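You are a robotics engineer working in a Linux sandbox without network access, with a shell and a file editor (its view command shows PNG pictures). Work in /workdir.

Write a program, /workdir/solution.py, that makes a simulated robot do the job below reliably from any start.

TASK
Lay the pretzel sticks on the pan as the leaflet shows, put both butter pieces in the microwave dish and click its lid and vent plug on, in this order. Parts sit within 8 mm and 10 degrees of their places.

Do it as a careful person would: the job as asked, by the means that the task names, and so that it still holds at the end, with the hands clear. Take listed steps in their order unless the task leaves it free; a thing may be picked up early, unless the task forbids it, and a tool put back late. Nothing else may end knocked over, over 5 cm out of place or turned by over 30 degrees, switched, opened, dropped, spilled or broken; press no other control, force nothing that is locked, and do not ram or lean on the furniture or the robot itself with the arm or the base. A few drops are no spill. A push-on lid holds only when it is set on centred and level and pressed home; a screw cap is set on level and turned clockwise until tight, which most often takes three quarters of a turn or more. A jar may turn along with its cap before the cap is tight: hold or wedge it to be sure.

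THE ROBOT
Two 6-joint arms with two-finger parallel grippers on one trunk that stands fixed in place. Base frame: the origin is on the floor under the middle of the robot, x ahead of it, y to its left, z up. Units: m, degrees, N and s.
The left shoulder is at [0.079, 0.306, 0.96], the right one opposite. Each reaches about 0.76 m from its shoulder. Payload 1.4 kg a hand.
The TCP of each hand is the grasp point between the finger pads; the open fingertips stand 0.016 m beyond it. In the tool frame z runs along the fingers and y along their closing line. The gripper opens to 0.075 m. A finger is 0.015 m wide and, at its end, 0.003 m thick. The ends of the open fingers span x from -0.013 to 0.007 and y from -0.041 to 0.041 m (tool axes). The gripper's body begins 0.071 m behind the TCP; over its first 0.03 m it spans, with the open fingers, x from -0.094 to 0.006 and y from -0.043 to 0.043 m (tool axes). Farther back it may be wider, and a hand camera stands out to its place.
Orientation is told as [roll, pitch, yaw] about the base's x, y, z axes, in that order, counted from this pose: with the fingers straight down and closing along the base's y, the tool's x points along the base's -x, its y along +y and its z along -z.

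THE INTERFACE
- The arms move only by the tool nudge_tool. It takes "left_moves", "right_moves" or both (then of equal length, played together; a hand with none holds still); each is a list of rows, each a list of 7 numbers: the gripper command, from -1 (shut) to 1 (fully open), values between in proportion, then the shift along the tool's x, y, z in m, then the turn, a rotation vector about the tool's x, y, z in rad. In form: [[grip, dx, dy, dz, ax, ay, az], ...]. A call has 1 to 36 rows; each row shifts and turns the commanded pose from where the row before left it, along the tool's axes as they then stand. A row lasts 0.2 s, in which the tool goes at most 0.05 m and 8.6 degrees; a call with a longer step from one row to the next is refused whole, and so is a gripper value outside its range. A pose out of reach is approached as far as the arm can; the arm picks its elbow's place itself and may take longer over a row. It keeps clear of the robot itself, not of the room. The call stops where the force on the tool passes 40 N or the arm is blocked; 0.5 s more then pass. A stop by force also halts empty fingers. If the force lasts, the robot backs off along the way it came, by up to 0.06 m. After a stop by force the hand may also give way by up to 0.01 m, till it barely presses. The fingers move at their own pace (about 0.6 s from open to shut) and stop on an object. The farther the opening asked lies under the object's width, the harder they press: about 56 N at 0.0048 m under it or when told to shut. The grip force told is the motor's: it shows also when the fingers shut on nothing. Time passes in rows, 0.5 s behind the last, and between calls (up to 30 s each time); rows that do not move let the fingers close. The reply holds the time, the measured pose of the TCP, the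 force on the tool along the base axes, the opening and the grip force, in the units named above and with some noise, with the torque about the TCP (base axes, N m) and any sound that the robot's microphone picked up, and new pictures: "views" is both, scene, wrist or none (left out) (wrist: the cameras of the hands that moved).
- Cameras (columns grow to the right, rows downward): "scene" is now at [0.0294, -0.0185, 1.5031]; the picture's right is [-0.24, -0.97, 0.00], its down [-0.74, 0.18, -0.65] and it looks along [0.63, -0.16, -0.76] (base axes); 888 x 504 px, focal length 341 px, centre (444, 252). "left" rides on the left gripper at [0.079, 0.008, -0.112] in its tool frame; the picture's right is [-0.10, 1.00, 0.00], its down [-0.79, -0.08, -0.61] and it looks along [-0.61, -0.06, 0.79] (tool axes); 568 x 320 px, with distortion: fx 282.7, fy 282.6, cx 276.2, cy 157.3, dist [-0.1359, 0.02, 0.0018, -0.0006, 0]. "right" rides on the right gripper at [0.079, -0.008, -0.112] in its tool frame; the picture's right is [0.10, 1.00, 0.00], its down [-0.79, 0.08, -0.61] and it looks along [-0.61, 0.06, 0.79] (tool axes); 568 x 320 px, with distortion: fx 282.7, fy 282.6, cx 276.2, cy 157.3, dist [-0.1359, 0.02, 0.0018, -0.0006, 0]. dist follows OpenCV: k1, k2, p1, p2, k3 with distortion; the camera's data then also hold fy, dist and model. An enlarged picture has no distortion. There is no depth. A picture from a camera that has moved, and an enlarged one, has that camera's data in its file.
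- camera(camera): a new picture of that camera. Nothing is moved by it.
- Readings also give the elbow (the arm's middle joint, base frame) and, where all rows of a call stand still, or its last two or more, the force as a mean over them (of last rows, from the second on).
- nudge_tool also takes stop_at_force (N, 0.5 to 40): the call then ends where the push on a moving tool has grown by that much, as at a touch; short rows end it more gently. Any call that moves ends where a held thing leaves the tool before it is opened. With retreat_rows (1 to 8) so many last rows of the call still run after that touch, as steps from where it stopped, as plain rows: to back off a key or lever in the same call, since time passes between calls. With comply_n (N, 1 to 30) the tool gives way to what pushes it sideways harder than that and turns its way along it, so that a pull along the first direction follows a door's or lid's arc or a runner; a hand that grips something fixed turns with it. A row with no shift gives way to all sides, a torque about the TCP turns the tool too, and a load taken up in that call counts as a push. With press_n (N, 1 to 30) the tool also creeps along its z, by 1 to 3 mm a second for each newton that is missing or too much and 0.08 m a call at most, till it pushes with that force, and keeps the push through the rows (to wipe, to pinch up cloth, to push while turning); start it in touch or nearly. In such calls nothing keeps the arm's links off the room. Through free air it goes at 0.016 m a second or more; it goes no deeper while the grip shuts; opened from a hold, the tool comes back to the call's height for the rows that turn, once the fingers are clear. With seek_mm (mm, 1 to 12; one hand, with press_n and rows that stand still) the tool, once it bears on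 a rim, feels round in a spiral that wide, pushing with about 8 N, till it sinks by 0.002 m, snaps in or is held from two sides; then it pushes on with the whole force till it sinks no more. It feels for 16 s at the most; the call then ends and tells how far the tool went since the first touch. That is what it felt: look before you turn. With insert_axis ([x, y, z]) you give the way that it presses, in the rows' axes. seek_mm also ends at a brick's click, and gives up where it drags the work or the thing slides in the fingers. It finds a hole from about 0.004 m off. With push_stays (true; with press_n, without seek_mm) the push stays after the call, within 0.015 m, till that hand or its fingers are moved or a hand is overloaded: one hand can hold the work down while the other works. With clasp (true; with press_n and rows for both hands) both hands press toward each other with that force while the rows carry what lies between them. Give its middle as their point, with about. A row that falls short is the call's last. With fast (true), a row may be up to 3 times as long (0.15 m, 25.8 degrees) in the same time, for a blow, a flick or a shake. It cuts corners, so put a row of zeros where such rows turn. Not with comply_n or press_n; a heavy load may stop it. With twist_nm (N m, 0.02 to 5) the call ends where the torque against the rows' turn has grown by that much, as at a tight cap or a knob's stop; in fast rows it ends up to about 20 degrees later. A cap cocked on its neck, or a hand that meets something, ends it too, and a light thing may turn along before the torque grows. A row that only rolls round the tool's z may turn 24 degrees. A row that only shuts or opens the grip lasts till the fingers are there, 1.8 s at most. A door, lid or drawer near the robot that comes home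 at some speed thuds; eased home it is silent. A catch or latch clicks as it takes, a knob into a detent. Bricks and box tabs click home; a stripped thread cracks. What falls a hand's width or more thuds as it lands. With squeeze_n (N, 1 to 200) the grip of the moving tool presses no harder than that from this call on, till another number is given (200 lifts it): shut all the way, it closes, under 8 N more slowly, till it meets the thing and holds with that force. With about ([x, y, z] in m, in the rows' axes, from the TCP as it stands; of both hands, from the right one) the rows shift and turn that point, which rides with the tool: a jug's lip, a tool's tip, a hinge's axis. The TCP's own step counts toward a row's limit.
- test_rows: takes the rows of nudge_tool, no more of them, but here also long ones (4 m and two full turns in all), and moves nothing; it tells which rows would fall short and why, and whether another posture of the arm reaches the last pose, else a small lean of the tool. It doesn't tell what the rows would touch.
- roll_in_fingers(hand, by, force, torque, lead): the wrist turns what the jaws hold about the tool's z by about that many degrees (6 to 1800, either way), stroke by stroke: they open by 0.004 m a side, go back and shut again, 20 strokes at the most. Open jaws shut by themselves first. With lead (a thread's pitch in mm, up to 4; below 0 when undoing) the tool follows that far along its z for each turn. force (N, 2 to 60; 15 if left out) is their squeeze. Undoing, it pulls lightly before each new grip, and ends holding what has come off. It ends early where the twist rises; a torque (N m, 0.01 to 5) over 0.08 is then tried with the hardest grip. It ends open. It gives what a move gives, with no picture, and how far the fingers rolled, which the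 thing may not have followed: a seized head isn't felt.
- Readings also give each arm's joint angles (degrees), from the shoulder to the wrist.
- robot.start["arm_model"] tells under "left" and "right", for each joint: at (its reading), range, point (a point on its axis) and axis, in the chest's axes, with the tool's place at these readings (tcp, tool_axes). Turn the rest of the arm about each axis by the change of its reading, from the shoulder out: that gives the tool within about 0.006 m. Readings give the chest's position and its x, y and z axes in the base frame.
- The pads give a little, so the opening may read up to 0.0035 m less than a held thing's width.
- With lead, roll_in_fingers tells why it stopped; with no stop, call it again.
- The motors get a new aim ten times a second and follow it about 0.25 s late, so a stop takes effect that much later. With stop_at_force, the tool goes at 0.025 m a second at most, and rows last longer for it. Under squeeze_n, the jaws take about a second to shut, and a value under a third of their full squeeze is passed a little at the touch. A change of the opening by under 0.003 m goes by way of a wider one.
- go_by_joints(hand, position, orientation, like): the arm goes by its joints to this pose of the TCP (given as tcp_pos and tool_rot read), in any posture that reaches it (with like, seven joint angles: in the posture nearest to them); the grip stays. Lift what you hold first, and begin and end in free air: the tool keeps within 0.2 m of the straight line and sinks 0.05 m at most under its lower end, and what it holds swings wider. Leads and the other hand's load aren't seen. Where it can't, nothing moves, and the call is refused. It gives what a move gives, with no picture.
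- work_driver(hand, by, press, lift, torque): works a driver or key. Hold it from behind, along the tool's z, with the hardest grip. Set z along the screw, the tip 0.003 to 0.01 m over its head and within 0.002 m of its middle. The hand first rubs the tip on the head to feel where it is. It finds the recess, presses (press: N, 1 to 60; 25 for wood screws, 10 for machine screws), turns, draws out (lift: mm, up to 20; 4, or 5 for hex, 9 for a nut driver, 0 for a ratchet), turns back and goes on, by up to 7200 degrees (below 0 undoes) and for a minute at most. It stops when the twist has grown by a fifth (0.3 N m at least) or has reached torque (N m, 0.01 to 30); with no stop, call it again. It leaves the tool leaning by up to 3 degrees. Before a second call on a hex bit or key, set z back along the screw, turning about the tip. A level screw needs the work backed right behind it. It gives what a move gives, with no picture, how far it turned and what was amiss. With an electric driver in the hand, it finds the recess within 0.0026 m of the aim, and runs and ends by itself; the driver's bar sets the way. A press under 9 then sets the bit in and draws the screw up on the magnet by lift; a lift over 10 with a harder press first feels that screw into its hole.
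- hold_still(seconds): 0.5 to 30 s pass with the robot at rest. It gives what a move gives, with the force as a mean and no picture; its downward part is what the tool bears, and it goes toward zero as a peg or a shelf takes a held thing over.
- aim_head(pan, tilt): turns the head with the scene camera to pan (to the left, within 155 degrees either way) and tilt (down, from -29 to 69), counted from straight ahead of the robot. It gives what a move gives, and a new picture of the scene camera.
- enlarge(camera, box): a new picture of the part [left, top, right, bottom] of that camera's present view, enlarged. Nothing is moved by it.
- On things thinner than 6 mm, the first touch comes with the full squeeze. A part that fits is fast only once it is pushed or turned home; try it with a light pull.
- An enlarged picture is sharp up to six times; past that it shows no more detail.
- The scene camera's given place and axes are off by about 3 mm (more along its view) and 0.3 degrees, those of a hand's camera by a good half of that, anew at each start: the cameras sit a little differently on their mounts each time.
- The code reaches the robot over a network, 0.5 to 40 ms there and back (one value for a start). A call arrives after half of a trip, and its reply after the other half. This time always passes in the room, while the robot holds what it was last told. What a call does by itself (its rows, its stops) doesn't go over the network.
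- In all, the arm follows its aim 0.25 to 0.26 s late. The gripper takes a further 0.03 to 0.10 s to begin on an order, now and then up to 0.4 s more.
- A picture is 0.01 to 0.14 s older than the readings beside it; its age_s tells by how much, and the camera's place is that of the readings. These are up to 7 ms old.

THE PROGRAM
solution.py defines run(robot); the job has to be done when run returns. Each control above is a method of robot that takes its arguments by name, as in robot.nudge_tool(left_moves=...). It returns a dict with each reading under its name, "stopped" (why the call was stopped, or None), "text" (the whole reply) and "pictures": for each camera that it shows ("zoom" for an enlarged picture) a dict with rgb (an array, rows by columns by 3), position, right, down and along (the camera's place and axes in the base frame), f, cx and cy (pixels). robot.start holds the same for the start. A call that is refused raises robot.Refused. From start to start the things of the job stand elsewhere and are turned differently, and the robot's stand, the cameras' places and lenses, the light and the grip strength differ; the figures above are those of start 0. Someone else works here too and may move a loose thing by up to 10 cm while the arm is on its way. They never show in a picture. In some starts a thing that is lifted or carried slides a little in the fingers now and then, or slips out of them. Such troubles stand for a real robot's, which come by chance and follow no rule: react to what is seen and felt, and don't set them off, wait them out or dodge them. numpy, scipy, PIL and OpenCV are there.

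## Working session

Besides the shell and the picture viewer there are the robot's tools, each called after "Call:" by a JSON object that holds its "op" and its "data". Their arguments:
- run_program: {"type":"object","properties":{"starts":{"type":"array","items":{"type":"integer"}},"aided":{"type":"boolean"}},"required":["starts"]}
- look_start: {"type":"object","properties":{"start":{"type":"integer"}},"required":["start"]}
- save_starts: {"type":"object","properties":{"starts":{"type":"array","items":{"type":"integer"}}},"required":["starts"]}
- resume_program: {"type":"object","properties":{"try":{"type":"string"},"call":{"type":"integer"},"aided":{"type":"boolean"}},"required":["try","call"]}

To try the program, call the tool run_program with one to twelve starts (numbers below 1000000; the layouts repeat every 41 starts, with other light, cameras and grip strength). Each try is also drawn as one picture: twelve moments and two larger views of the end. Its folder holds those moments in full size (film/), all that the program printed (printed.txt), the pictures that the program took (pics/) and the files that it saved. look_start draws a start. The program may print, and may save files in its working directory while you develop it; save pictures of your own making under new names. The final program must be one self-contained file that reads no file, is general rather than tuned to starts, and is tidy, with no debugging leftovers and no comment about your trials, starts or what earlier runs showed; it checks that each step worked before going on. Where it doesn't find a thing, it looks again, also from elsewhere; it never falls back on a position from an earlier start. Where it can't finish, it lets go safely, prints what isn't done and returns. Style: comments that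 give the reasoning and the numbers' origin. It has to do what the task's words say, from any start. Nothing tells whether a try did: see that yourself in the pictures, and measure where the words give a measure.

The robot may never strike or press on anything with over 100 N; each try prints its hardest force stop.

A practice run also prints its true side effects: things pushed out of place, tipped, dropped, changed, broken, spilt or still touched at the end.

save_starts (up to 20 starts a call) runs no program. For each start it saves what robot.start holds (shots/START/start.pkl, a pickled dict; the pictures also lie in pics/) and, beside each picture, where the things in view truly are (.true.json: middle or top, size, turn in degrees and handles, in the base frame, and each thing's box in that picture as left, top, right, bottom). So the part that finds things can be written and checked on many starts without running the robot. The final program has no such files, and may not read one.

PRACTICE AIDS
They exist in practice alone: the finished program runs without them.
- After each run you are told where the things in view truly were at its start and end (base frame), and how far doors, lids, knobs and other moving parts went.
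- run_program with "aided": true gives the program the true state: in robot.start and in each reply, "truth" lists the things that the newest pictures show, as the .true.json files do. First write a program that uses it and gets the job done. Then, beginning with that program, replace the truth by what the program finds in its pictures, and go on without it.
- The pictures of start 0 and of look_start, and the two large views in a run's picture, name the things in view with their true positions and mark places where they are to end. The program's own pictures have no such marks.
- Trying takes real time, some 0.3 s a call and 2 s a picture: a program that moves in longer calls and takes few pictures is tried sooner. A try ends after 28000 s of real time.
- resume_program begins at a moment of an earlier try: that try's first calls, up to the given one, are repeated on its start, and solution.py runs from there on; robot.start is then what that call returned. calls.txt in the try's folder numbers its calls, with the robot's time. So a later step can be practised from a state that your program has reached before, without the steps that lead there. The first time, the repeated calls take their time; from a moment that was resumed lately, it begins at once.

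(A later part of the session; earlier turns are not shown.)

```bash
cd /workdir && cat src/40_*.py src/60_*.py
```

```text
# ---------------------------------------------------------------------------------------------
# The arms
# ---------------------------------------------------------------------------------------------

FINGERS_DOWN = np.diag([-1.0, 1.0, -1.0])
FULL_GAP = 0.075

# robot.start["arm_model"], turned to the posture SQUARE (upper arm upright, forearm level,
# fingers down) and told from the first joint's axis at shoulder height.
SQUARE = np.array([0, 0, 90, 90, 90, 0]) * DEG
PIVOTS = np.array([(0, 0, 0), (0.02, 0, 0), (0.02, 0, 0.264), (0.265, 0, 0.324), (0.265, 0, 0.25), (0.265, 0, 0.25)])
SQUARE_TOOL = frame((0.221, 0, 0.0837), FINGERS_DOWN)
WRIST = apply(inv(SQUARE_TOOL), PIVOTS[4])              # where the last two axes meet, tool frame
UPPER_ARM, FOREARM, WRIST_DROP = norm(np.diff(PIVOTS[1:5], axis=0), axis=1)
ELBOW_STRAIGHT = math.atan2(0.06, 0.245)                # the forearm is cranked
JOINT_RANGE = np.array([(-148, 173), (-88, 118), (2, 175), (-88, 88), (2, 178), (-118, 118)]) * DEG

STIFFNESS = np.array([80, 80, 80, 10, 10, 10])          # N m per rad that a joint trails its command
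FRICTION_LAG = np.array([0.18, 0.72, 0.3, 0.2, 0.22, 0.27]) * DEG   # how far it trails in free air

# The errors of an arm that are estimated, and their spread before anything is seen: 2 to 6
# degrees in all, mostly in the wrist.
OFFSET, PLAY, SAG, LOCAL, BASE, MOUNT = (slice(6 * k, 6 * k + 6) for k in range(6))
LOCAL_SPREAD = np.array([0.08, 0.1, 0.1, 0.15, 0.15, 0.15]) * DEG
ARM_SPREAD = np.r_[np.array([0.5, 1.0, 1.2, 2.5, 2.0, 2.0]) * DEG,      # the joints' zeros
                   np.array([0.05, 0.03, 0.03, 0.05, 0.06, 0.06]) * DEG,    # play, taken up by moving
                   np.array([0, 0.3, 0.3, 0.15, 0.1, 0]) * DEG,         # give under the hand's weight
                   LOCAL_SPREAD,                                        # the rest, valid near one posture
                   spread(8, 0.7),                                      # the arm's seat on the trunk
                   spread(1.8, 0.18)]                                   # the camera's seat on the hand
USUAL_PLAY = np.array([-0.13, -0.02, 0, -0.03, -0.07, 0]) * DEG


def tool_pose(position, pitch=0.0, yaw=0.0, roll=0.0):
    """A pose of the tool; with pitch above zero the fingers point away from the camera's side."""
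    return frame(position, turn((0, 0, yaw)) @ turn((0, -pitch, 0)) @ turn((roll, 0, 0)) @ FINGERS_DOWN)


def tool_angles(pose):
    """(pitch, yaw, roll) as tool_pose takes them."""
    m = pose[:3, :3] @ FINGERS_DOWN
    return np.array([math.asin(np.clip(m[2, 0], -1, 1)), math.atan2(m[1, 0], m[0, 0]), math.atan2(m[2, 1], m[2, 2])])


def between(start, goal, share):
    """A pose on the way.  Blending the angles keeps the yaw from swinging through the wrist's stop."""
    a, b = tool_angles(start), tool_angles(goal)
    return tool_pose(start[:3, 3] + share * (goal[:3, 3] - start[:3, 3]), *(a + share * (b - a)))


class Arm:
    """One arm with its camera.  `pose` is the tool's estimated true pose; all goals are true poses."""
    roughness = (0.15, 0.15, 0.05)

    def __init__(self, robot, world, name):
        self.robot, self.world, self.name = robot, world, name
        side = self.side = 1 if name == "left" else -1
        self.seat = frame((0.06, 0.3 * side, robot.start["chest position"][2]))
        self.axes = np.array([(0, 0, -side), (0, 1, 0), (0, 1, 0), (0, 1, 0), (side, 0, 0), (0, 0, side)], float)
        self.errors, self.cast = np.zeros(len(ARM_SPREAD)), np.zeros(2)
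        self.errors[PLAY] = USUAL_PLAY
        world.enter(self, ARM_SPREAD)
        self.play = np.zeros(6)                 # -1 to 1: which way each joint has last moved
        self.lag = np.array([-FRICTION_LAG, FRICTION_LAG])      # going down, going up; adapts
        self.joints, self.held, self.opening, self.snaps = None, None, FULL_GAP, 0
        self.read(robot.start)
        self.command = self.reading
        self.mount = inv(self.reading) @ given_pose(robot.start["pictures"][name])
        # Beside the table's front, where the arm hides nothing of it from the head.
        self.park = tool_pose((0.2, 0.5 * side, 0.98), 10 * DEG, 25 * DEG * side)

    # Kinematics

    def chain(self, joints, seat):
        """Points on the joints' axes, the axes, and the tool's pose."""
        pose, points, axes = seat, [], []
        for pivot, axis, angle in zip(PIVOTS, self.axes, joints - SQUARE):
            points.append(apply(pose, pivot))
            axes.append(pose[:3, :3] @ axis)
            rotation = turn(axis * angle)
            pose = pose @ frame(pivot - rotation @ pivot, rotation)
        return np.array(points), np.array(axes), pose @ SQUARE_TOOL

    @staticmethod
    def jacobian(points, axes, tool):
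        return np.vstack([np.cross(axes, tool[:3, 3] - points).T, axes.T])

    def posture(self, pose):
        """The true joint angles for a pose, elbow up, or None if it is out of reach."""
        local = self.unseat @ pose
        x, y, z = apply(local, WRIST)
        azimuth = math.atan2(y, x)
        m = turn((0, 0, -azimuth)) @ local[:3, :3] @ FINGERS_DOWN
        nod, swing, spin = math.atan2(m[0, 2], m[2, 2]), math.asin(-m[1, 2]), math.atan2(m[1, 0], m[1, 1])
        out = math.hypot(x, y) + WRIST_DROP * math.sin(nod) - PIVOTS[1, 0]
        high = z + WRIST_DROP * math.cos(nod)
        cosine = (out ** 2 + high ** 2 - UPPER_ARM ** 2 - FOREARM ** 2) / (2 * UPPER_ARM * FOREARM)
        if abs(cosine) > math.cos(5 * DEG):
            return None
        bend = math.acos(cosine)
        shoulder = math.atan2(out, high) - math.atan2(FOREARM * math.sin(bend), UPPER_ARM + FOREARM * cosine)
        elbow = bend + ELBOW_STRAIGHT
        return np.array([-self.side * azimuth, shoulder, elbow, nod - shoulder - elbow + math.pi,
                         math.pi / 2 + self.side * swing, self.side * spin])

    def solve(self, pose, margin=1.5 * DEG):
        """The joint readings at which the tool truly has this pose, or None."""
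        posture = self.posture(pose)
        if posture is None:
            return None
        joints = posture - self.bias
        inside = np.all((joints > JOINT_RANGE[:, 0] + margin) & (joints < JOINT_RANGE[:, 1] - margin))
        return joints if inside else None

    def spare_reach(self, pose):
        """How much farther the arm could stretch at this pose; 0 if a joint would be near its stop."""
        joints = self.solve(pose, 4 * DEG)
        if joints is None:
            return 0.0
        return (UPPER_ARM + FOREARM) * (1 - math.cos((joints[2] + self.bias[2] - ELBOW_STRAIGHT) / 2))

    # The estimate of the true pose

    def read(self, reply):
        """Take in a reply.  Joint angles come in steps of 0.1 degree; the finer TCP refines them."""
        roll, pitch, yaw = np.array(reply[self.name + "_tool_rot"]) * DEG
        self.reading = tool_pose(reply[self.name + "_tcp_pos"], -pitch, yaw, roll)
        self.gap = reply[self.name + "_finger_gap"]
        self.force = np.array(reply[self.name + "_contact_force"])
        joints = np.delete(reply[self.name + "_joint angles"], 2) * DEG     # the third is a dummy
        points, axes, tool = self.chain(joints, self.seat)
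        deviations = spread(0.15, 0.06)
        slope = self.jacobian(points, axes, tool) / deviations[:, None]
        joints += np.linalg.solve(slope.T @ slope + np.eye(6) / (0.04 * DEG) ** 2,
                                  slope.T @ (twist_to(self.reading, tool) / deviations))
        if self.joints is not None:
            keep = math.exp(-norm(joints - self.joints) / (25 * DEG))
            self.errors[LOCAL] *= keep
            self.world.fade(self.world.slots[self][LOCAL], keep, LOCAL_SPREAD)
        self.joints = joints
        self.correct(0)

    def correct(self, change):
        errors = self.errors = self.errors + change
        seat = twisted(self.seat, errors[BASE])
        points, axes, tool = self.chain(self.joints + errors[OFFSET], seat)
        # The hand's weight bends the long links in step with its lever, and tips the light wrist
        # joints to one end of their play.
        arms = np.cross(axes, apply(tool, (-0.035, 0, -0.135)) - points) @ -UP
        self.load = np.r_[arms[:3] / 0.5, np.tanh(arms[3:] / 0.004)]
        self.bias = errors[OFFSET] + errors[PLAY] * self.play + errors[SAG] * self.load + errors[LOCAL]
        points, axes, self.pose = self.chain(self.joints + self.bias, seat)
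        self.slope, self.unseat = self.jacobian(points, axes, self.pose), inv(seat)

    def effect_on_tool(self, point):
        """How the errors move a point that rides with the tool."""
        slope = lever(point - self.pose[:3, 3]) @ self.slope
        return np.hstack([slope, slope * self.play, slope * self.load, slope,
                          lever(point - self.seat[:3, 3]), np.zeros((6, 6))])

    def effect_on_view(self, view, point):
        effect = self.effect_on_tool(point)
        effect[:, MOUNT] = lever(point - view.eye) @ axes_of(self.pose)
        return effect

    # The camera

    def eye(self, given):
        return self.pose @ twisted(self.mount, self.errors[MOUNT])

    def blinds(self):
        """Corners of the convex pieces of the gripper that stand in the camera's view."""
        pieces = [[(x, y, -0.056) for x in (-0.09, -0.03, 0.012) for y in (-0.06, 0, 0.06)]]
        for s, k in itertools.product((-1, 1), range(len(FINGER) - 1)):
            pieces.append([(x, s * (self.gap / 2 + y), z) for z, slant, thickness in FINGER[k:k + 2]
                           for x in (slant, FINGER_BACK) for y in (0, thickness)])
        pieces.append([(0.012, y, z) for y in (-0.07, 0, 0.07) for z in (-0.06, -0.1)])
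        return [apply(self.pose, piece) for piece in pieces]

    def look(self):
        return View(self.robot.camera(camera=self.name)["pictures"][self.name], self)

    def look_closely(self, wide, point, half_width):
        """An enlarged view round a point, `half_width` pixels of the wide view to each side."""
        size = np.array(wide.rgb.shape[1::-1])
        half = size * half_width / size[0]
        middle = np.clip(wide.project(point), half, size - half)
        box = [int(value) for value in (*middle - half, *middle + half)]
        return View(self.robot.enlarge(camera=self.name, box=box)["pictures"]["zoom"], self)

    # Moving

    def send(self, commands, **options):
        """Play commanded poses (as the motors read them), one a row."""
        grip, rows, last = 2 * self.opening / FULL_GAP - 1, [], self.command
        for command in commands:
            twist = twist_to(inv(last) @ command, np.eye(4))
            parts = max(1, math.ceil(max(norm(twist[:3]) / 0.049, norm(twist[3:]) / (8.5 * DEG))))
            for part in range(parts):
                shift = turn(-twist[3:] * part / parts) @ twist[:3] / parts
                rows.append([float(value) for value in (grip, *shift, *twist[3:] / parts)])
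            last = command
        for first in range(0, len(rows), 36):
            reply = self.robot.nudge_tool(**{self.name + "_moves": rows[first:first + 36]}, **options)
            self.read(reply)
            self.snaps += reply["text"].count("snap")
            if reply["stopped"] or "out of reach" in reply["text"]:
                self.command = self.reading         # the robot has reset its command, too
                if self.held and "left the tool" in reply["text"]:
                    lost, self.held = self.held, None
                    self.world.lose(lost)
                    raise Setback(f"the {lost.name} slipped out of the fingers")
                raise Setback(f"the {self.name} arm {reply['stopped'] or 'fell short'}")
        self.command = last

    def follow(self, poses, push=0.0, still=0.06 * DEG, **options):
        """Go through true poses, a row each, bearing down with a force that grows to `push`.

        Friction makes each joint trail its command by a nearly constant angle, so the command
        leads by that much in the way that the joint is going.  The lead is learnt as we go.
        """
        commands, last, before = [], self.joints, self.joints
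        lift = self.slope[2] / STIFFNESS            # the lead that makes the tool pull up with 1 N
        weight = self.held.weight if self.held else 0
        way, run = np.zeros(6), np.zeros(6)
        for number, pose in enumerate(poses, 1):
            joints = self.solve(pose)
            if joints is None:
                raise Setback(f"the {self.name} arm can't reach that far")
            step = joints - last
            run = np.where(step * run < -1e-9, step, run + step)    # travel since the last reversal
            way = np.where(np.abs(run) > still, np.sign(run), 0)
            lead = np.where(way > 0, self.lag[1], np.where(way < 0, self.lag[0], self.lag.mean(0)))
            aim = joints + lead + lift * (weight - push * number / len(poses))
            commands.append(self.chain(aim, self.seat)[2])
            last = joints
        self.send(commands + commands[-1:], **options)
        short = last - self.joints
        if not push:
            for row, sign in enumerate((-1, 1)):
                learnt = self.lag[row] + 0.5 * short * (way == sign)
                self.lag[row] = np.clip(learnt, sign * FRICTION_LAG - 0.7 * DEG, sign * FRICTION_LAG + 0.7 * DEG)
        moved = np.where(np.abs(run) > 0.6 * DEG, run, self.joints - before)
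        self.play = np.clip(self.play + moved / (0.15 * DEG), -1, 1)
        self.correct(0)

    @staticmethod
    def route(corners, step):
        """Straight legs through these poses, at most `step` a row (turns count at 0.3 m of lever), easing in and out."""
        lengths = [max(norm(b[:3, 3] - a[:3, 3]), 0.3 * norm(tool_angles(b) - tool_angles(a)), 1e-9)
                   for a, b in zip(corners, corners[1:])]
        shares = np.linspace(0, 1, 1 + math.ceil(1.35 * sum(lengths) / step))[1:]
        eased = (0.3 * shares + 0.7 * shares ** 2 * (3 - 2 * shares)) * sum(lengths)
        legs = np.minimum(np.interp(eased, np.cumsum([0] + lengths), range(len(corners))), len(lengths) - 1e-9)
        return [between(corners[int(leg)], corners[int(leg) + 1], leg % 1) for leg in legs]

    def move(self, goal, step=0.012, **options):
        self.follow(self.route([self.pose, goal], step), **options)

    def miss(self, goal):
        """How far the tool is off: sideways, or half as much as in height, or 1 mm a degree."""
        off = twist_to(goal, self.pose)
        return max(norm(off[:2]), abs(off[2]) / 1.5, norm(off[3:]) / DEG * MM)

    def settle(self, goal, tolerance, tries=6):
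        """The joints stick and slip in steps worth about 1 mm, so aim again until it is near enough."""
        for _ in range(tries):
            if self.miss(goal) < tolerance:
                break
            self.move(goal, 0.006)
        return self.miss(goal) < tolerance

    def grip(self, opening, **options):
        self.opening = opening
        self.send([self.command] * 2, **options)
# ---------------------------------------------------------------------------------------------
# Planning: which arm, which grip, which way
# ---------------------------------------------------------------------------------------------

# How a gripped part meets its place: turned by one of its symmetries and a lean, raised by `lift`,
# with the fingers opened to `opening`.
Berth = collections.namedtuple("Berth", "cost turn lift opening")
# A part's way to `spot`, a pose on the thing `anchor` (None: in the base frame).  `grasp` is the
# tool's pose in the part's frame.
Plan = collections.namedtuple("Plan", "cost part arm grasp anchor spot")
RISKY = 18      # above this cost, as for a far reach with a grip off the middle, other ways are weighed


# The robot's platform and the posts under its arms, as far as test_rows keeps a hand from them.
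BODY = [Box.between((-0.2, -0.5, 0), (0.174, 0.5, 0.86))] + [
    Box.between((0, y - 0.065, 0), (0.135, y + 0.065, 1.03)) for y in (-0.3, 0.3)]


def finger_outline(levels):
    """(z, x of the slanted edge, thickness) of a finger at these z."""
    return np.c_[levels, *(np.interp(levels, FINGER[::-1, 0], FINGER[::-1, k]) for k in (1, 2))]


@functools.lru_cache(maxsize=None)
def hand_balls(gap_mm, side):
    """Balls (x, y, z, radius) that cover the gripper and its camera, in the tool frame."""
    half = gap_mm * MM / 2
    levels = np.array([16, 13, 10, 6, 2, -3, -8, -13, -18, -24, -30, -38, -46, -54]) * MM
    balls = [(x, s * (half + y), z, 0) for z, slant, thickness in finger_outline(levels) for s in (-1, 1)
             for y in ((thickness, 0) if z > 0 else (thickness,)) for x in np.linspace(slant, FINGER_BACK + MM, 4)]
    body = Box.between((-0.088, -0.045, -0.068), (0.003, 0.045, -0.13))
    balls += [(*point, 0.01) for point in body.grid(0.031)]
    return np.array(balls + [(x, 0.008 * side, -0.115, 0.017) for x in (0.03, 0.055, 0.079)])


def part_balls(part):
    """Balls that cover a part, in its own frame."""
    return np.array([(*point, solid.radius) for solid in part.solids for point in solid.grid(0.012)])


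def moved_balls(pose, balls):
    return np.c_[apply(pose, balls[:, :3]), balls[:, 3]]


@functools.lru_cache(maxsize=None)
def grasps(kind):
    """The ways to grip a kind of part, best first: (cost, tool pose in its frame)."""
    pad = np.array([(x, 0, z) for z, slant, _ in finger_outline(np.arange(16, -20, -1) * MM)
                    for x in np.arange(FINGER_BACK, slant, -MM)])
    spins = np.arange(12) * 15 * DEG if kind is Lid else [0]    # its knob is round
    options = []
    # Pitching the fingers outward adds reach, until the camera meets the table at 40 degrees.
    for pitch, offset, spin in itertools.product(np.arange(-30, 41, 5), kind.offsets, spins):
        points = apply(tool_pose((0, 0, 0), pitch * DEG), pad)
        rise = kind.grip_zone[0] - points[:, 2].min()
        middle = points[points[:, 2] + rise < kind.grip_zone[1], 0].mean()
        # At 15 degrees the hand's weight takes up the wrist's play.  Gripped off its middle, a part may swing.
        cost = ((pitch - 15) / 20) ** 2 + abs(offset / 0.022) ** 3 + abs(math.cos(spin)) * (kind is Lid)
        options.append((cost, flat(0, 0, 0, spin) @ tool_pose((offset - middle, 0, rise), pitch * DEG)))
    return sorted(options, key=lambda option: option[0])


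def backed(pose, distance):
    """The pose from which the fingers come down along their own plane."""
    way = unit(UP - pose[2, 1] * pose[:3, 1])
    return frame(pose[:3, 3] + distance * way, pose[:3, :3])


def cheapest(options):
    return min((option for option in options if option), key=lambda option: option[0], default=None)


class Planner:
    """Plans for one part among all other things as they now lie.  Costs are rough measures of risk.

    With `steady`, the hand is already down among the things and must not swing round any more.
    """

    def __init__(self, world, part=None, steady=False):
        self.world, self.part, self.steady, self.known = world, part, steady, {}
        boxes = world.fixed + [box for thing in world.things if thing is not part for box in thing.boxes()]
        self.poses, self.halves, self.radii = (np.float32([getattr(box, field) for box in boxes])
                                               for field in ("pose", "half", "radius"))

    def gaps(self, balls):
        """The least distance of each obstacle from these balls."""
        balls = np.float32(balls)
        beyond = np.abs((balls[:, :3] - self.poses[:, None, :3, 3]) @ self.poses[:, :3, :3]) - self.halves[:, None]
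        x, y, z = np.moveaxis(beyond, -1, 0)
        distance = np.sqrt(np.maximum(x, 0) ** 2 + np.maximum(y, 0) ** 2 + np.maximum(z, 0) ** 2)
        return (distance + np.minimum(np.maximum(np.maximum(x, y), z), 0) - balls[:, 3]).min(1) - self.radii

    def hand_gaps(self, arm, pose, gap, load=None):
        """The same for an arm at this pose, and for what it holds; None if it can't get there."""
        joints = arm.solve(pose)
        if joints is None:
            return None
        balls = hand_balls(round(gap / MM), arm.side)
        (_, _, elbow, upper, lower, _), _, reading = arm.chain(joints, arm.seat)
        if reading[0, 3] < 0.35 and any(np.any(box.distance(apply(reading, balls[:, :3])) < balls[:, 3]) for box in BODY):
            return None
        if load:
            balls = np.vstack([balls, moved_balls(load.pose, part_balls(load))])
        wrist = [(*point, 0.06) for point in (lower, upper, 0.7 * upper + 0.3 * elbow)]
        return self.gaps(np.vstack([moved_balls(pose, balls), wrist]))

    def clearance(self, arm, pose):
        """The least distance of the arm and its load from anything; minus infinity if it can't get there."""
        gaps = self.hand_gaps(arm, pose, max(arm.gap, arm.opening), arm.held)
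        return -math.inf if gaps is None else float(gaps.min())

    def turns(self, arm, place, grasp):
        """The symmetries and leans in which the arm reaches the part at that place: (cost, turn)."""
        options, leans = [], self.part.leans
        lean_cost = {lean: 0.8 * (number - len(leans) // 2) ** 2 for number, lean in enumerate(leans)}
        for spin, lean in itertools.product(np.arange(0, 2 * math.pi - 0.01, self.part.period), leans):
            turned = frame(rotation=turn((0, 0, spin)) @ turn((lean, 0, 0)))
            pose = place @ turned @ grasp
            swing = norm(twist_to(pose, arm.pose)[3:]) if self.steady else 0
            if pose[2, 2] < -0.6 and swing < 25 * DEG:
                spare = min(arm.spare_reach(pose), arm.spare_reach(raised(pose, 0.05)))
                if spare > 0.001:
                    options.append((lean_cost[lean] + swing / (5 * DEG) + 4 * math.exp(-spare / 0.008), turned))
        return sorted(options, key=lambda option: option[0])

    def berth(self, arm, place, grasp, taking):
        """The best way to take the part from that place or to let go of it there, or None."""
        key = (arm, place.tobytes(), grasp.tobytes(), taking)
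            # A wide opening forgives a wrong estimate; a lift makes the grip shallower or the fall deeper.
            rooms = ((0.018, 0), (0.012, 0.5), (0.007, 1.8)) if taking else ((0.005, 0),)
            lifts = np.arange(5 if taking else 8) * 0.0015
            best = Berth(math.inf, None, None, None)
            for (cost, turned), lift, (room, price) in itertools.product(self.turns(arm, place, grasp), lifts, rooms):
                cost += price + ((lift / 0.0022) ** 2 if taking else lift / 0.001)
                if cost < best.cost:
                    gaps = self.hand_gaps(arm, raised(place @ turned @ grasp, lift), self.part.width + room)
                    if gaps is not None and gaps.min() > 0:
                        cost += (5 if taking else 1) * np.exp(-gaps / 0.002).sum()
                        best = cheapest([best, Berth(cost, turned, lift, self.part.width + room)])
            self.known[key] = best if best.cost < math.inf else None

    def direct(self, arms, start, anchor, spot, limit=math.inf):
        """The best plan that takes the part from `start` to the spot in one grip, or None."""
        goal, best = spot if anchor is None else anchor.place @ spot, None
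        for (cost, grasp), arm in itertools.product(grasps(type(self.part)), arms):
            for place, taking in ((start, True), (goal, False)):
                berth = self.berth(arm, place, grasp, taking) if cost < limit else None
                cost += berth.cost if berth else math.inf
            if cost < limit:
                best, limit = Plan(cost, self.part, arm, grasp, anchor, spot), cost
        return best

    def able(self, arms, place, taking):
        return [arm for arm in arms if any(self.berth(arm, place, grasp, taking) for _, grasp in grasps(type(self.part)))]

    def free_spots(self, near):
        """Poses on the table or the dough board with room round the part, those nearest `near` first."""
        kind, balls, spots = type(self.part), part_balls(self.part), []
        boards = [box for board in self.world.all(DoughBoard) for box in board.boxes()]
        table = self.world.fixed[0]
        for x, y, yaw in itertools.product(np.arange(0.035, 0.3, 0.015), np.arange(-0.95, -0.05, 0.025), np.arange(4) * 45 * DEG):
            spot = flat(*(self.world.corner + (x, y)), TABLE, yaw)
            ends = apply(spot, [(-kind.face[0], 0, 0), (kind.face[0], 0, 0)])
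            ground = ground_under(ends, boards)
            if np.ptp(ground) == 0 and np.all(table.distance(ends + (-0.01, 0.01, 0)) < MM):
                spot = raised(spot, ground[0] - TABLE + kind.foot)
                around = self.gaps(moved_balls(spot, balls))[self.poses[:, 2, 3] + self.halves[:, 2] + self.radii > ground[0] + MM]
                if around.min() > 0.012:
                    spots.append((near(spot[:3, 3]) - min(around.min(), 0.03), spot))
        return [spot for _, spot in sorted(spots, key=lambda entry: entry[0])]

    def relay(self, arms, anchor, spot):
        """The first leg of a way in two grips, by a free spot where the other arm or grip takes over."""
        givers, takers = self.able(arms, self.part.place, True), self.able(arms, anchor.place @ spot, False)
        if not givers or not takers:
            return None

        def stretch(point):
            return max(0.42, *(min(norm(point[:2] - arm.seat[:2, 3]) for arm in some) for some in (givers, takers))
                       ) + 0.05 * norm(point - self.part.centre)

        best, tried = None, []
        for stop in self.free_spots(stretch):
            if any(norm(twist_to(stop, other)) < 0.04 for other in tried):
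                continue
            tried.append(stop)
            limit = best.cost if best else math.inf
            first = self.direct(givers, self.part.place, None, stop, limit)
            second = first and self.direct(takers, stop, anchor, spot, limit - first.cost)
            if second:
                best = first._replace(cost=first.cost + second.cost)
            if len(tried) >= (10 if best else 40):
                break
        return best

    def aside(self, arms, away_from):
        """A plan that only puts the part on a free spot, near by but not near that point; or None."""
        part = self.part
        for stop in self.free_spots(lambda point: norm(point - part.centre) - 2 * min(norm(point - away_from), 0.25)):
            if not part.holder:
                plan = self.direct(arms, part.place, None, stop, RISKY)
            else:
                berth = self.berth(part.holder, stop, inv(part.pose), False)
                plan = berth and Plan(berth.cost, part, part.holder, inv(part.pose), None, stop)
            if plan:
                return plan
        return None

    def viewpoint(self, arm, goal):
        """A pose clear of everything, over the goal and drawn back so that the camera sees all of the part."""
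        back = unit(goal[:3, 0] * (1, 1, 0))
        options = []
        for height, shift in itertools.product((0.045, 0.06, 0.075), (0.0, 0.015) if arm.held else (0.04, 0.02, 0.0)):
            pose = frame(goal[:3, 3] + height * UP + shift * back, goal[:3, :3])
            options.append((-min(self.clearance(arm, pose), 0.014), pose))
        if cheapest(options)[0] > 0:
            raise Setback(f"the {arm.name} arm can't get over its goal")
        return cheapest(options)[1]

    def way(self, arm, goal):
        """Corner poses of a way to the goal: up, across and down, no higher than the obstacles ask."""
        start, options = arm.pose, []
        for height, inset in itertools.product(TABLE + np.array([0, 0.075, 0.1, 0.14, 0.2]), (0, 0.07, 0.16)):
            first, last = (raised(pose, max(0, height - pose[2, 3])) for pose in (start, goal))
            middle = between(first, last, 0.5)
            middle[0, 3] -= inset
            corners = [start, first, middle, last, goal]
            cost = 10 * sum(norm(b[:3, 3] - a[:3, 3]) for a, b in zip(corners, corners[1:]))
            limit = cheapest(options)[0] if options else math.inf
            for pose in arm.route(corners, 0.02):
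                if cost < limit:
                    cost += 5 * math.exp(-self.clearance(arm, pose) / 0.006)
            if cost < limit:
                options.append((cost, corners))
        if not options:
            raise Setback(f"the {arm.name} arm finds no way")
        return cheapest(options)[1]
```

```bash
cd /workdir && cat src/70_*.py
```

```text
# ---------------------------------------------------------------------------------------------
# The job
# ---------------------------------------------------------------------------------------------

HOVER = 0.026                       # this far over a grip, the fingertips clear every part's top
IN_PLACE = (0.0065, 7 * DEG)        # the task's 8 mm and 10 degrees, less the error of measuring

# One of `parts` has to go to `spot`, a pose on `anchor`.
Step = collections.namedtuple("Step", "kind parts anchor spot")


class Job:
    def __init__(self, robot):
        self.robot, self.world = robot, World()
        self.head = Head(robot, self.world)
        self.arms = [Arm(robot, self.world, name) for name in ("left", "right")]
        self.clicked = set()

    # Looking and travelling

    def travel(self, arm, goal):
        arm.follow(arm.route(Planner(self.world, arm.held).way(arm, goal), 0.03 if arm.held else 0.045))

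    def park(self, arm):
        if norm(twist_to(arm.park, arm.pose)[:3]) > 0.04:
            self.travel(arm, arm.park)

    def look(self, arm, *needed, doubtful=None):
        """Learn from all that the hand's camera shows; the needed things must be among it."""
        world, view = self.world, arm.look()
        near = [thing for thing in world.things if norm(thing.centre - view.eye) < 0.5 and thing is not doubtful]
        shown = [thing for thing in sorted(near, key=lambda thing: thing.roughness[1]) if world.observe(view, thing)]
        if doubtful:
            world.sound(view, doubtful, self.head)
            shown += [doubtful] * world.observe(view, doubtful)
        for thing in needed:
            if thing not in shown:
                if isinstance(thing, Part) and not thing.holder:
                    world.lose(thing)
                raise Setback(f"the {thing.name} is not where it was expected")
        return view

    def calibrate(self, arm):
        """Learn the arm's errors by looking at the pan from postures that differ in every joint."""
        world, pan = self.world, self.world.one(Pan)
        planner, towards = Planner(world), pan.centre - arm.seat[:3, 3]
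        azimuth = math.atan2(towards[1], towards[0])
        fingers = Fingers(np.eye(4))
        fingers.holder = arm
        world.enter(fingers, spread(0.2, 0.1))
        for number, (pitch, yaw, roll, height) in enumerate(((12, 0, 0, 0.13), (15, 40, 12, 0.11), (28, 5, -15, 0.08),
                                                             (12, -40, -8, 0.15), (-10, -10, 12, 0.11))):
            pose = tool_pose((0, 0, TABLE + height), pitch * DEG, azimuth / 2 + yaw * DEG, roll * DEG)
            pose[:2, 3] = (pan.centre + 0.07 * pose[:3, 0])[:2]
            for _ in range(15):     # draw back towards the shoulder until it is easy to reach
                if arm.spare_reach(pose) > 0.01 and planner.clearance(arm, pose) > 0.025:
                    break
                pose[:2, 3] -= 0.02 * unit(towards[:2])
            else:
                continue
            self.travel(arm, pose)
            if number == 0:
                view = arm.look()
                pixels = view.project(apply(pan.pose, sole(0.14, 0.08, 0.01)))[None]
                chroma = tones(view.sample(view.rgb, pixels)[view.sample(view.free, pixels) > 0.5])[:, 1:]
                arm.cast = np.quantile(chroma, 0.35, axis=0)
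            world.observe(self.look(arm), fingers)
        world.forget(fingers)
        self.park(arm)

    # Taking and leaving

    def berth(self, arm, part, place, grasp, taking, steady=True):
        berth = Planner(self.world, part, steady).berth(arm, place, grasp, taking)
        if not berth:
            raise Setback(f"there is no room for the fingers round the {part.name}")
        return berth

    def take(self, plan):
        arm, part = plan.arm, plan.part
        berth = planned = self.berth(arm, part, part.place, plan.grasp, True, steady=False)

        def goal():
            return raised(part.place @ berth.turn @ plan.grasp, berth.lift)

        arm.opening = FULL_GAP
        self.travel(arm, Planner(self.world).viewpoint(arm, goal()))
        self.look(arm, part, doubtful=part)
        berth = self.berth(arm, part, part.place, plan.grasp, True)
        if berth.cost > planned.cost + 5:
            raise Setback(f"from near, the grip planned for the {part.name} looks poor")
        arm.opening = berth.opening
        arm.move(backed(goal(), HOVER), 0.02)
        self.look(arm, part)
        arm.settle(backed(goal(), HOVER - 0.003), 0.0015, 3)
        arm.move(goal(), 0.008)
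        arm.settle(goal(), 0.0015, 2)
        if arm.miss(goal()) > 0.004:
            raise Setback(f"the fingers didn't get down round the {part.name}")
        arm.grip(0, squeeze_n=part.squeeze)
        if not 0.6 < arm.gap / part.width < 1.15:
            arm.grip(berth.opening)
            raise Setback(f"the fingers missed the {part.name}")
        # The pads square and centre the part; along them it stays where it was.
        ideal = inv(plan.grasp)
        off = twist_to(inv(arm.pose) @ part.place @ berth.turn, ideal)
        part.pose, part.holder, arm.held = twisted(ideal, off * (1, 0, 1, 0, 1, 0)), arm, part
        self.world.enter(part, spread((1, 0.5, 0.7), 1))
        arm.move(backed(arm.pose, HOVER))
        self.look(arm, part)        # if it has swung in the fingers, the way must allow for that

    def bring(self, plan):
        """Carry the held part to just over its spot.  Returns the tool's goal, as a function of the estimates."""
        arm, part = plan.arm, plan.part
        anchors = [plan.anchor] if plan.anchor else []

        def place():
            return plan.anchor.place @ plan.spot if plan.anchor else plan.spot

        def goal():
            return raised(place() @ berth.turn @ inv(part.pose), berth.lift)

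        berth = self.berth(arm, part, place(), inv(part.pose), False, steady=False)
        self.travel(arm, Planner(self.world, part).viewpoint(arm, goal()))
        self.look(arm, part, *anchors)
        berth = self.berth(arm, part, place(), inv(part.pose), False)
        arm.settle(raised(goal(), arm.pose[2, 3] - goal()[2, 3]), 0.004, 2)
        arm.move(raised(goal(), 0.016))
        self.look(arm)
        berth = self.berth(arm, part, place(), inv(part.pose), False)
        arm.settle(raised(goal(), 0.013), 0.001, 4)
        return goal

    def let_go(self, arm):
        part = arm.held
        part.pose, part.holder, arm.held = part.place, None, None
        self.world.enter(part, spread(3, 3))
        arm.grip(part.width + 0.005)

    def press_home(self, arm, goal):
        """Set the held part on and bear down, harder and harder, until it snaps."""
        snaps = arm.snaps
        arm.move(goal, 0.005)
        unloaded = arm.pose
        for push in (5, 12, 20, 27, 33, 39, 45):
            # If it stays 3 mm high, it sits on an edge, and more force would only shoot the dish away.
            if arm.snaps > snaps or arm.force[2] > 32 or (push > 12 and arm.pose[2, 3] > goal[2, 3] + 0.003):
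                break
            arm.follow([goal], push=push)
        if arm.snaps == snaps:
            arm.follow([unloaded])
            raise Setback(f"the {arm.held.name} didn't click home")
        arm.follow([goal])

    def leave(self, plan):
        arm, part = plan.arm, plan.part
        goal = self.bring(plan)
        if isinstance(part, (Lid, Plug)) and plan.anchor:
            self.press_home(arm, goal())
            self.clicked.add(type(part))
        else:
            arm.move(goal(), 0.005)
            arm.settle(goal(), 0.0012, 2)
            if arm.miss(goal()) > 0.005:
                raise Setback(f"something is in the way of the {part.name}")
        self.let_go(arm)
        if plan.anchor:
            part.pose[2, 3] = (plan.anchor.place @ plan.spot)[2, 3]
        arm.move(backed(arm.pose, 0.04))
        self.look(arm, part)

    def clear_view(self):
        """Get the arms out of the head's view.  A held part stays low over a free spot, in case it slips."""
        for arm in self.arms:
            if not arm.held:
                self.park(arm)
                continue
            planner = Planner(self.world, arm.held)
            plan = planner.aside(self.arms, arm.held.centre)
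            if plan:
                berth = planner.berth(arm, plan.spot, plan.grasp, False)
                self.travel(arm, planner.viewpoint(arm, plan.spot @ berth.turn @ plan.grasp))

    # The steps

    def undone(self):
        """The steps still to do, in order."""
        world, steps = self.world, []
        pan, dish = world.one(Pan), world.one(Dish)

        def sits(part, anchor, spot):
            return not part.holder and np.all(np.less(part.off(anchor.place @ spot), IN_PLACE))

        for kind in (SaltedStick, RyeStick):
            # From the right, so that sticks from the board aren't carried over those already laid.
            spots = sorted(map(Pan.flute, kind.flutes), key=lambda spot: (pan.pose @ spot)[1, 3])
            loose = [stick for stick in world.all(kind) if not any(sits(stick, pan, spot) for spot in spots)]
            steps += [Step(kind, loose, pan, spot) for spot in spots
                      if not any(sits(stick, pan, spot) for stick in world.all(kind))]
        for kind, anchor, spot in ((WholeButter, dish, WholeButter.bay), (HalfButter, dish, HalfButter.bay),
                                   (Lid, dish, Lid.home), (Plug, world.one(Lid), Plug.home)):
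            fast = kind in self.clicked or issubclass(kind, Butter)
            if not (fast and any(sits(part, anchor, spot) for part in world.all(kind))):
                steps.append(Step(kind, world.all(kind), anchor, spot))
        return steps

    def plan(self, step):
        """The next transfer towards that step."""
        world, place = self.world, step.anchor.place @ step.spot
        room = moved_balls(place, part_balls(step.kind))
        blockers = [part for part in world.all(Part) if part is not step.anchor and not part.holder
                    and min((box.distance(room[:, :3]) - room[:, 3]).min() for box in part.boxes()) < -0.003]
        for arm in self.arms:
            if arm.held:
                planner, grasp = Planner(world, arm.held), inv(arm.held.pose)
                if arm.held in step.parts and not blockers and planner.berth(arm, place, grasp, False):
                    return Plan(0, arm.held, arm, grasp, step.anchor, step.spot)
                return planner.aside(self.arms, place[:3, 3])
        if blockers:
            topmost = max(blockers, key=lambda part: part.centre[2])
            if len(blockers) > 1 or topmost not in step.parts:
                return Planner(world, topmost).aside(self.arms, place[:3, 3])
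        planners = [Planner(world, part) for part in blockers or step.parts]
        plan = cheapest(planner.direct(self.arms, planner.part.place, step.anchor, step.spot) for planner in planners)
        for planner in planners:
            if not plan or plan.cost > RISKY:
                plan = cheapest([plan, planner.relay(self.arms, step.anchor, step.spot)])
        return plan

    def prepare(self):
        for arm in self.arms:
            arm.move(arm.park, 0.045)
        self.head.aim(0, 58)
        survey(self.world, self.head)
        for arm in self.arms:
            self.calibrate(arm)

    def do(self):
        self.prepare()
        setbacks = 0
        for _ in range(24):
            try:
                self.clear_view()
                survey(self.world, self.head)
                steps = self.undone()
                if not steps:
                    print("Done.")
                    return
                plan = self.plan(steps[0])
                if not plan:
                    raise Setback(f"no grip is found for a {steps[0].kind.name}")
                if not plan.part.holder:
                    self.take(plan)
                self.leave(plan)
            except Setback as setback:
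                print("Setback:", setback)
                setbacks += 1
                if setbacks > 4:
                    return


def run(robot):
    Job(robot).do()
```

```bash
cd /workdir && cat src/30_*.py
```

```text
# ---------------------------------------------------------------------------------------------
# Pictures, edge fitting and the filter
# ---------------------------------------------------------------------------------------------

def tones(rgb):
    """(log G, log R/G, log G/B).  Shade changes only the first, a colour cast shifts the others."""
    logs = np.log(np.asarray(rgb, np.float32) + 8)      # the 8 keeps grain in dark pixels small
    return np.stack([logs[..., 1], logs[..., 0] - logs[..., 1], logs[..., 1] - logs[..., 2]], -1)


def likeness(chroma, colour, tint):
    return np.exp(-0.5 * (((chroma - np.float32(colour)) / np.float32(tint)) ** 2).sum(-1))


def given_pose(picture):
    axes = np.c_[picture["right"], picture["down"], picture["along"]]
    return frame(picture["position"], Rotation.from_matrix(axes).as_matrix())


class View:
    """A picture and the camera (the head or an arm, unmoved since) that took it."""

    def __init__(self, picture, camera):
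        self.camera, self.given = camera, given_pose(picture)
        self.rgb = cv2.GaussianBlur(np.asarray(picture["rgb"], np.float32), (0, 0), 0.7)
        self.focal = np.array([picture["f"], picture.get("fy", picture["f"])])
        self.middle = np.array([picture["cx"], picture["cy"]]) - 0.5    # arrays count pixel centres
        self.distortion = picture.get("dist", np.zeros(5))
        self.refresh()
        self.free = np.ones(self.rgb.shape[:2], np.float32)
        for corners in camera.blinds():
            hull = cv2.convexHull(self.project(corners).round().astype(np.int32))
            cv2.fillConvexPoly(self.free, hull, 0)
        margin = 1 + 2 * int(self.focal[0] * 0.012)                     # 1.5 mm at the fingertips
        self.free = cv2.erode(self.free, np.ones((margin, margin)))

    def refresh(self):
        self.pose = self.camera.eye(self.given)
        self.eye = self.pose[:3, 3]

    def project(self, points):
        local = (np.asarray(points) - self.eye) @ self.pose[:3, :3]
        x, y = np.moveaxis(np.clip(local[..., :2] / np.maximum(local[..., 2:], MM), -2, 2), -1, 0)
        k1, k2, p1, p2, k3 = self.distortion
        r2 = x * x + y * y
        gain = 1 + r2 * (k1 + r2 * (k2 + r2 * k3))
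        return np.stack([x * gain + 2 * p1 * x * y + p2 * (r2 + 2 * x * x),
                         y * gain + 2 * p2 * x * y + p1 * (r2 + 2 * y * y)], -1) * self.focal + self.middle

    @staticmethod
    def sample(image, pixels):
        """Values at a two-dimensional array of pixels; NaN outside the picture."""
        pixels = pixels.astype(np.float32)
        return cv2.remap(image, pixels[..., 0], pixels[..., 1], cv2.INTER_LINEAR,
                         borderMode=cv2.BORDER_CONSTANT, borderValue=(math.nan,) * 4)

    def slide(self, points, height):
        """The points at that height which show in the same pixels."""
        return self.eye + (points - self.eye) * (height - self.eye[2]) / (points[..., 2:] - self.eye[2])


def match_edges(view, thing, looks, pixels, normals, window):
    """Search across each model edge for the real one: (offset in pixels, weight, was it in view)."""
    reach = math.ceil(2.5 * window.max()) + 4
    offsets = np.arange(-reach, reach + 0.1, 0.5)
    line = pixels[:, None] + offsets[None, :, None] * normals[:, None]
    along = (normals[:, ::-1] * (1, -1))[:, None]
    profile = sum(view.sample(view.rgb, line + k * along) for k in (-1.5, 0, 1.5)) / 3
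    free = np.isfinite(profile[..., 0])
    if not isinstance(thing, Fingers):
        free &= view.sample(view.free, line) > 0.5
    profile = np.nan_to_num(profile)

    def at(values, shift):
        return values[:, 6 + shift:values.shape[1] - 6 + shift]

    # Steps count relative to the local brightness.  Shadows make steps in brightness alone, so
    # steps in colour count double.
    level = (profile[..., 1] * free).sum(1, keepdims=True) / (free.sum(1, keepdims=True) + 1) + 15
    step = (at(profile, -2) - at(profile, 2)) / level[..., None]
    drop = step.mean(2)
    change = np.sqrt(drop ** 2 + 4 * ((step - drop[..., None]) ** 2).sum(2))
    grey = profile.mean(2)
    ridge = (2 * at(grey, 0) - at(grey, -4) - at(grey, 4)) / level
    looks = looks[:, None]
    strength = np.maximum(np.select([looks == BRIGHT, looks == DARK, looks == LINE], [drop, -drop, ridge], change), 0)
    own = likeness(tones(profile)[..., 1:] - view.camera.cast, thing.colour, thing.tint)
    trust = np.where(looks == OUTLINE, np.sqrt(at(own, -5)) * (1 - 0.7 * at(own, 5)), 1)
    trust = trust * at(free, -5) * at(free, 5) * strength ** 2 / (strength ** 2 + np.where(looks == OUTLINE, 0.08, 0.04) ** 2)

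    before, here, after = strength[:, :-2], strength[:, 1:-1], strength[:, 2:]
    peak = (here >= before) & (here > after)
    exact = offsets[7:-7] + np.clip(0.25 * (before - after) / np.minimum(before - 2 * here + after, -1e-9), -0.5, 0.5)
    score = peak * trust[:, 1:-1] * np.exp(-0.5 * (exact / window[:, None]) ** 2)
    best = np.arange(len(pixels)), score.argmax(1)
    centre = len(offsets) // 2
    return exact[best], score[best], free[:, centre - 5] & free[:, centre + 5]


class Fit:
    """A thing's edge model fitted to a view, starting at `start` with the covariance `prior`.

    twist: from the start to the fitted pose; information: what the edges alone tell of it;
    seen: how many edge points were in view; quality: their mean weight, 0 to 1.
    """

    def __init__(self, view, thing, start, prior, screens=()):
        values, vectors = np.linalg.eigh(prior)
        root = vectors * np.sqrt(np.maximum(values, 0))
        self.twist, self.information, self.pull = np.zeros(6), np.zeros((6, 6)), np.zeros(6)
        self.pose, self.seen, self.quality, self.surprise = start, 0, 0.0, 0.0
        scale = view.focal[0] / norm(start[:3, 3] - view.eye)
        finest = max(1.0, 1.6 * thing.roughness[0] * MM * scale)
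        widest, rounds_left = 22.0, 3
        while rounds_left:
            edges = thing.edges(apply(inv(self.pose), view.eye))
            points = apply(self.pose, edges[:, :3])
            shown = np.ones(len(edges), bool)
            for screen in screens:
                shown &= ~screen.hides(points, view.eye)
            if shown.sum() < 8:
                self.seen, self.quality = 0, 0.0
                return
            edges, points, rotation = edges[shown], points[shown], self.pose[:3, :3]
            pixels = view.project(points)
            flow = np.stack([view.project(points + 1e-5 * axis) - pixels for axis in np.eye(3)], 2) / 1e-5
            along, outward = (np.einsum("nij,nj->ni", flow, edges[:, k:k + 3] @ rotation.T) for k in (3, 6))
            normals = unit(along)[:, ::-1] * (1, -1)
            normals *= np.where((normals * outward).sum(1) < 0, -1, 1)[:, None]
            push = np.einsum("ni,nij->nj", normals, flow)
            slope = np.hstack([push, np.cross(points - self.pose[:3, 3], push)])
            # The search begins as wide as the pose is uncertain and narrows round by round.
            window = np.minimum(np.maximum(1.3 * norm(slope @ root, axis=1), 2 * finest), widest)
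            offset, weight, in_view = match_edges(view, thing, edges[:, 9], pixels, normals, window)
            self.seen = int(in_view.sum())
            self.quality = weight[in_view].sum() / max(self.seen, 1)
            if window.max() > 4 * finest and isinstance(thing, Pan):
                weight = weight * (edges[:, 9] == OUTLINE)      # one ridge looks like the next
            weighted = slope * (weight / window ** 2)[:, None]
            if thing.softness:      # what a change of its width can explain tells nothing of its pose
                swell = push @ rotation[:, 1] * edges[:, 1] * thing.softness
                share = swell * weight / window ** 2
                weighted -= np.outer(share, share @ slope) / (1 + share @ swell)
            self.information = slope.T @ weighted
            self.pull = weighted.T @ (offset + slope @ self.twist)
            whitened = np.linalg.solve(root.T @ self.information @ root + np.eye(6), root.T @ self.pull)
            self.twist, self.surprise = root @ whitened, norm(whitened)
            self.pose = twisted(start, self.twist)
            rounds_left -= widest <= finest
            widest = max(finest, 0.7 * window.max())

    def evidence(self, prior):
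        """Log likelihood of the fit under that covariance, but for a constant."""
        blend = np.eye(6) + self.information @ prior
        return 0.5 * (self.pull @ prior @ np.linalg.solve(blend, self.pull) - np.linalg.slogdet(blend)[1])


NUDGED = spread((3, 3, 0), (0, 0, 2))       # on the table
SLID = spread((5, 0, 4), (0, 6, 0))         # between the pads, in the tool frame


class World:
    """The things on the table, and a Kalman filter over their poses and the robot's errors."""

    def __init__(self):
        self.things, self.fixed, self.corner = [], [], None
        self.slots, self.covariance = {}, np.zeros((0, 0))

    def forget(self, owner):
        if owner in self.slots:
            gone = self.slots.pop(owner)
            self.covariance = np.delete(np.delete(self.covariance, gone, 0), gone, 1)
            self.slots = {key: slot - len(gone) * (slot[0] > gone[0]) for key, slot in self.slots.items()}

    def lose(self, thing):
        self.forget(thing)
        self.things.remove(thing)

    def enter(self, owner, deviations):
        """Start estimating the owner's errors afresh."""
        self.forget(owner)
        slot = self.slots[owner] = len(self.covariance) + np.arange(len(deviations))
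        self.covariance = np.pad(self.covariance, (0, len(deviations)))
        self.covariance[slot, slot] = np.square(deviations)

    def loosen(self, thing, deviations):
        """Allow for the thing having shifted by so much."""
        slot = self.slots[thing]
        self.covariance[slot, slot] += np.square(deviations)

    def fade(self, slot, keep, deviations):
        """Let errors that hold only near one posture decay towards their general spread."""
        self.covariance[slot] *= keep
        self.covariance[:, slot] *= keep
        self.covariance[slot, slot] += (1 - keep ** 2) * np.square(deviations)

    def all(self, kind):
        return [thing for thing in self.things if isinstance(thing, kind)]

    def one(self, kind):
        if not self.all(kind):
            raise Setback(f"the {kind.name} is not to be seen")
        return self.all(kind)[0]

    def screens(self, thing):
        """What may hide parts of the thing."""
        return [box for other in self.all(Part) if other is not thing and norm(other.centre - thing.centre) < 0.3
                for box in other.boxes()]

    def observe(self, view, thing, least_quality=None):
        """Fit the thing in the view and, if it is there, learn from it.  Tells whether it is."""
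        view.refresh()
        place = thing.place
        # How each estimated error shifts the thing relative to the camera.
        effect = np.zeros((6, len(self.covariance)))
        effect[:, self.slots[thing]] = np.eye(6) if thing.holder is None else axes_of(thing.holder.pose)
        if thing.holder is not None:
            effect[:, self.slots[thing.holder]] += thing.holder.effect_on_tool(place[:3, 3])
        effect[:, self.slots[view.camera]] -= view.camera.effect_on_view(view, place[:3, 3])
        across, deep, angle = np.hypot(thing.roughness, view.camera.roughness)
        ray = unit(place[:3, 3] - view.eye)
        noise = np.diag(spread(across, (angle, angle, angle / 3)) ** 2)
        noise[:3, :3] += np.outer(ray, ray) * (deep * MM) ** 2
        prior = effect @ self.covariance @ effect.T + noise
        # The thing may have been nudged, or have slid in the fingers; the fit tells whether it has.
        slack = NUDGED if thing.holder is None else SLID * isinstance(thing, Part)
        shift = effect[:, self.slots[thing]] * slack
        wider = prior + shift @ shift.T
        fit = Fit(view, thing, place, wider, self.screens(thing))
        if fit.seen < 20 or fit.quality < (least_quality or thing.least_quality) or fit.surprise > 5:
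            return False
        if fit.evidence(wider) > fit.evidence(prior) + 2:
            self.loosen(thing, slack)
            prior = wider
        shared = self.covariance @ effect.T
        gain = shared @ inv(np.eye(6) + fit.information @ prior)
        self.covariance -= gain @ fit.information @ shared.T
        self.covariance = (self.covariance + self.covariance.T) / 2
        change = gain @ fit.pull
        for owner, slot in self.slots.items():
            if isinstance(owner, Thing):
                owner.pose = twisted(owner.pose, change[slot])
            else:
                owner.correct(change[slot])
        view.refresh()
        return True

    def sound(self, view, part, head):
        """Settle with a hand's view how far along the head's line of sight a part lies.

        The head can't tell a part on the edge of something from one on the table behind it.
        """
        view.refresh()
        rivals = [other for other in self.all(type(part)) if other is not part]
        prior, screens = np.diag(spread((3, 3, 2), (4, 4, 3)) ** 2), self.screens(part)
        level = part.pose if isinstance(part, Plug) else flat(0, 0, 0, yaw_of(part.pose))
        starts = [frame(head.wide.slide(part.centre, TABLE + part.foot + height), level[:3, :3])
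                  for height in np.arange(0, 0.055, 0.007)]
        fits = [Fit(view, part, start, prior, screens) for start in [part.pose] + starts]
        best = max((fit for fit in fits if fit is fits[0] or all(rival.off(fit.pose)[0] > 0.02 for rival in rivals)),
                   key=lambda fit: fit.quality * min(fit.seen, 50) * (1.3 if fit is fits[0] else 1))
        if best is not fits[0] and best.quality > part.least_quality + 0.1:
            part.pose = best.pose
            self.enter(part, spread(3, 3))


class Head:
    """The scene camera.  From 0.9 m away it only guides the hands' cameras, hence its roughness."""
    roughness = (1.2, 12.0, 1.5)

    def __init__(self, robot, world):
        self.robot, self.error, self.cast = robot, np.zeros(6), np.zeros(2)
        world.enter(self, spread((3.5, 3, 5), 0.3))     # the stated error of its mount

    def correct(self, change):
        self.error += change

    def eye(self, given):
        return twisted(given, self.error)

    def effect_on_view(self, view, point):
        return lever(point - view.eye)

    def blinds(self):
        return []

    def aim(self, pan, tilt):
        self.wide = View(self.robot.aim_head(pan=pan, tilt=tilt)["pictures"]["scene"], self)

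    def zoom(self, points):
        """An enlarged view that holds these points."""
        self.wide.refresh()
        pixels = np.clip(self.wide.project(points), 0, np.array(self.wide.rgb.shape[1::-1]) - 1)
        box = [int(value) for value in (*pixels.min(0), *pixels.max(0) + 1)]
        return View(self.robot.enlarge(camera="scene", box=box)["pictures"]["zoom"], self)
```

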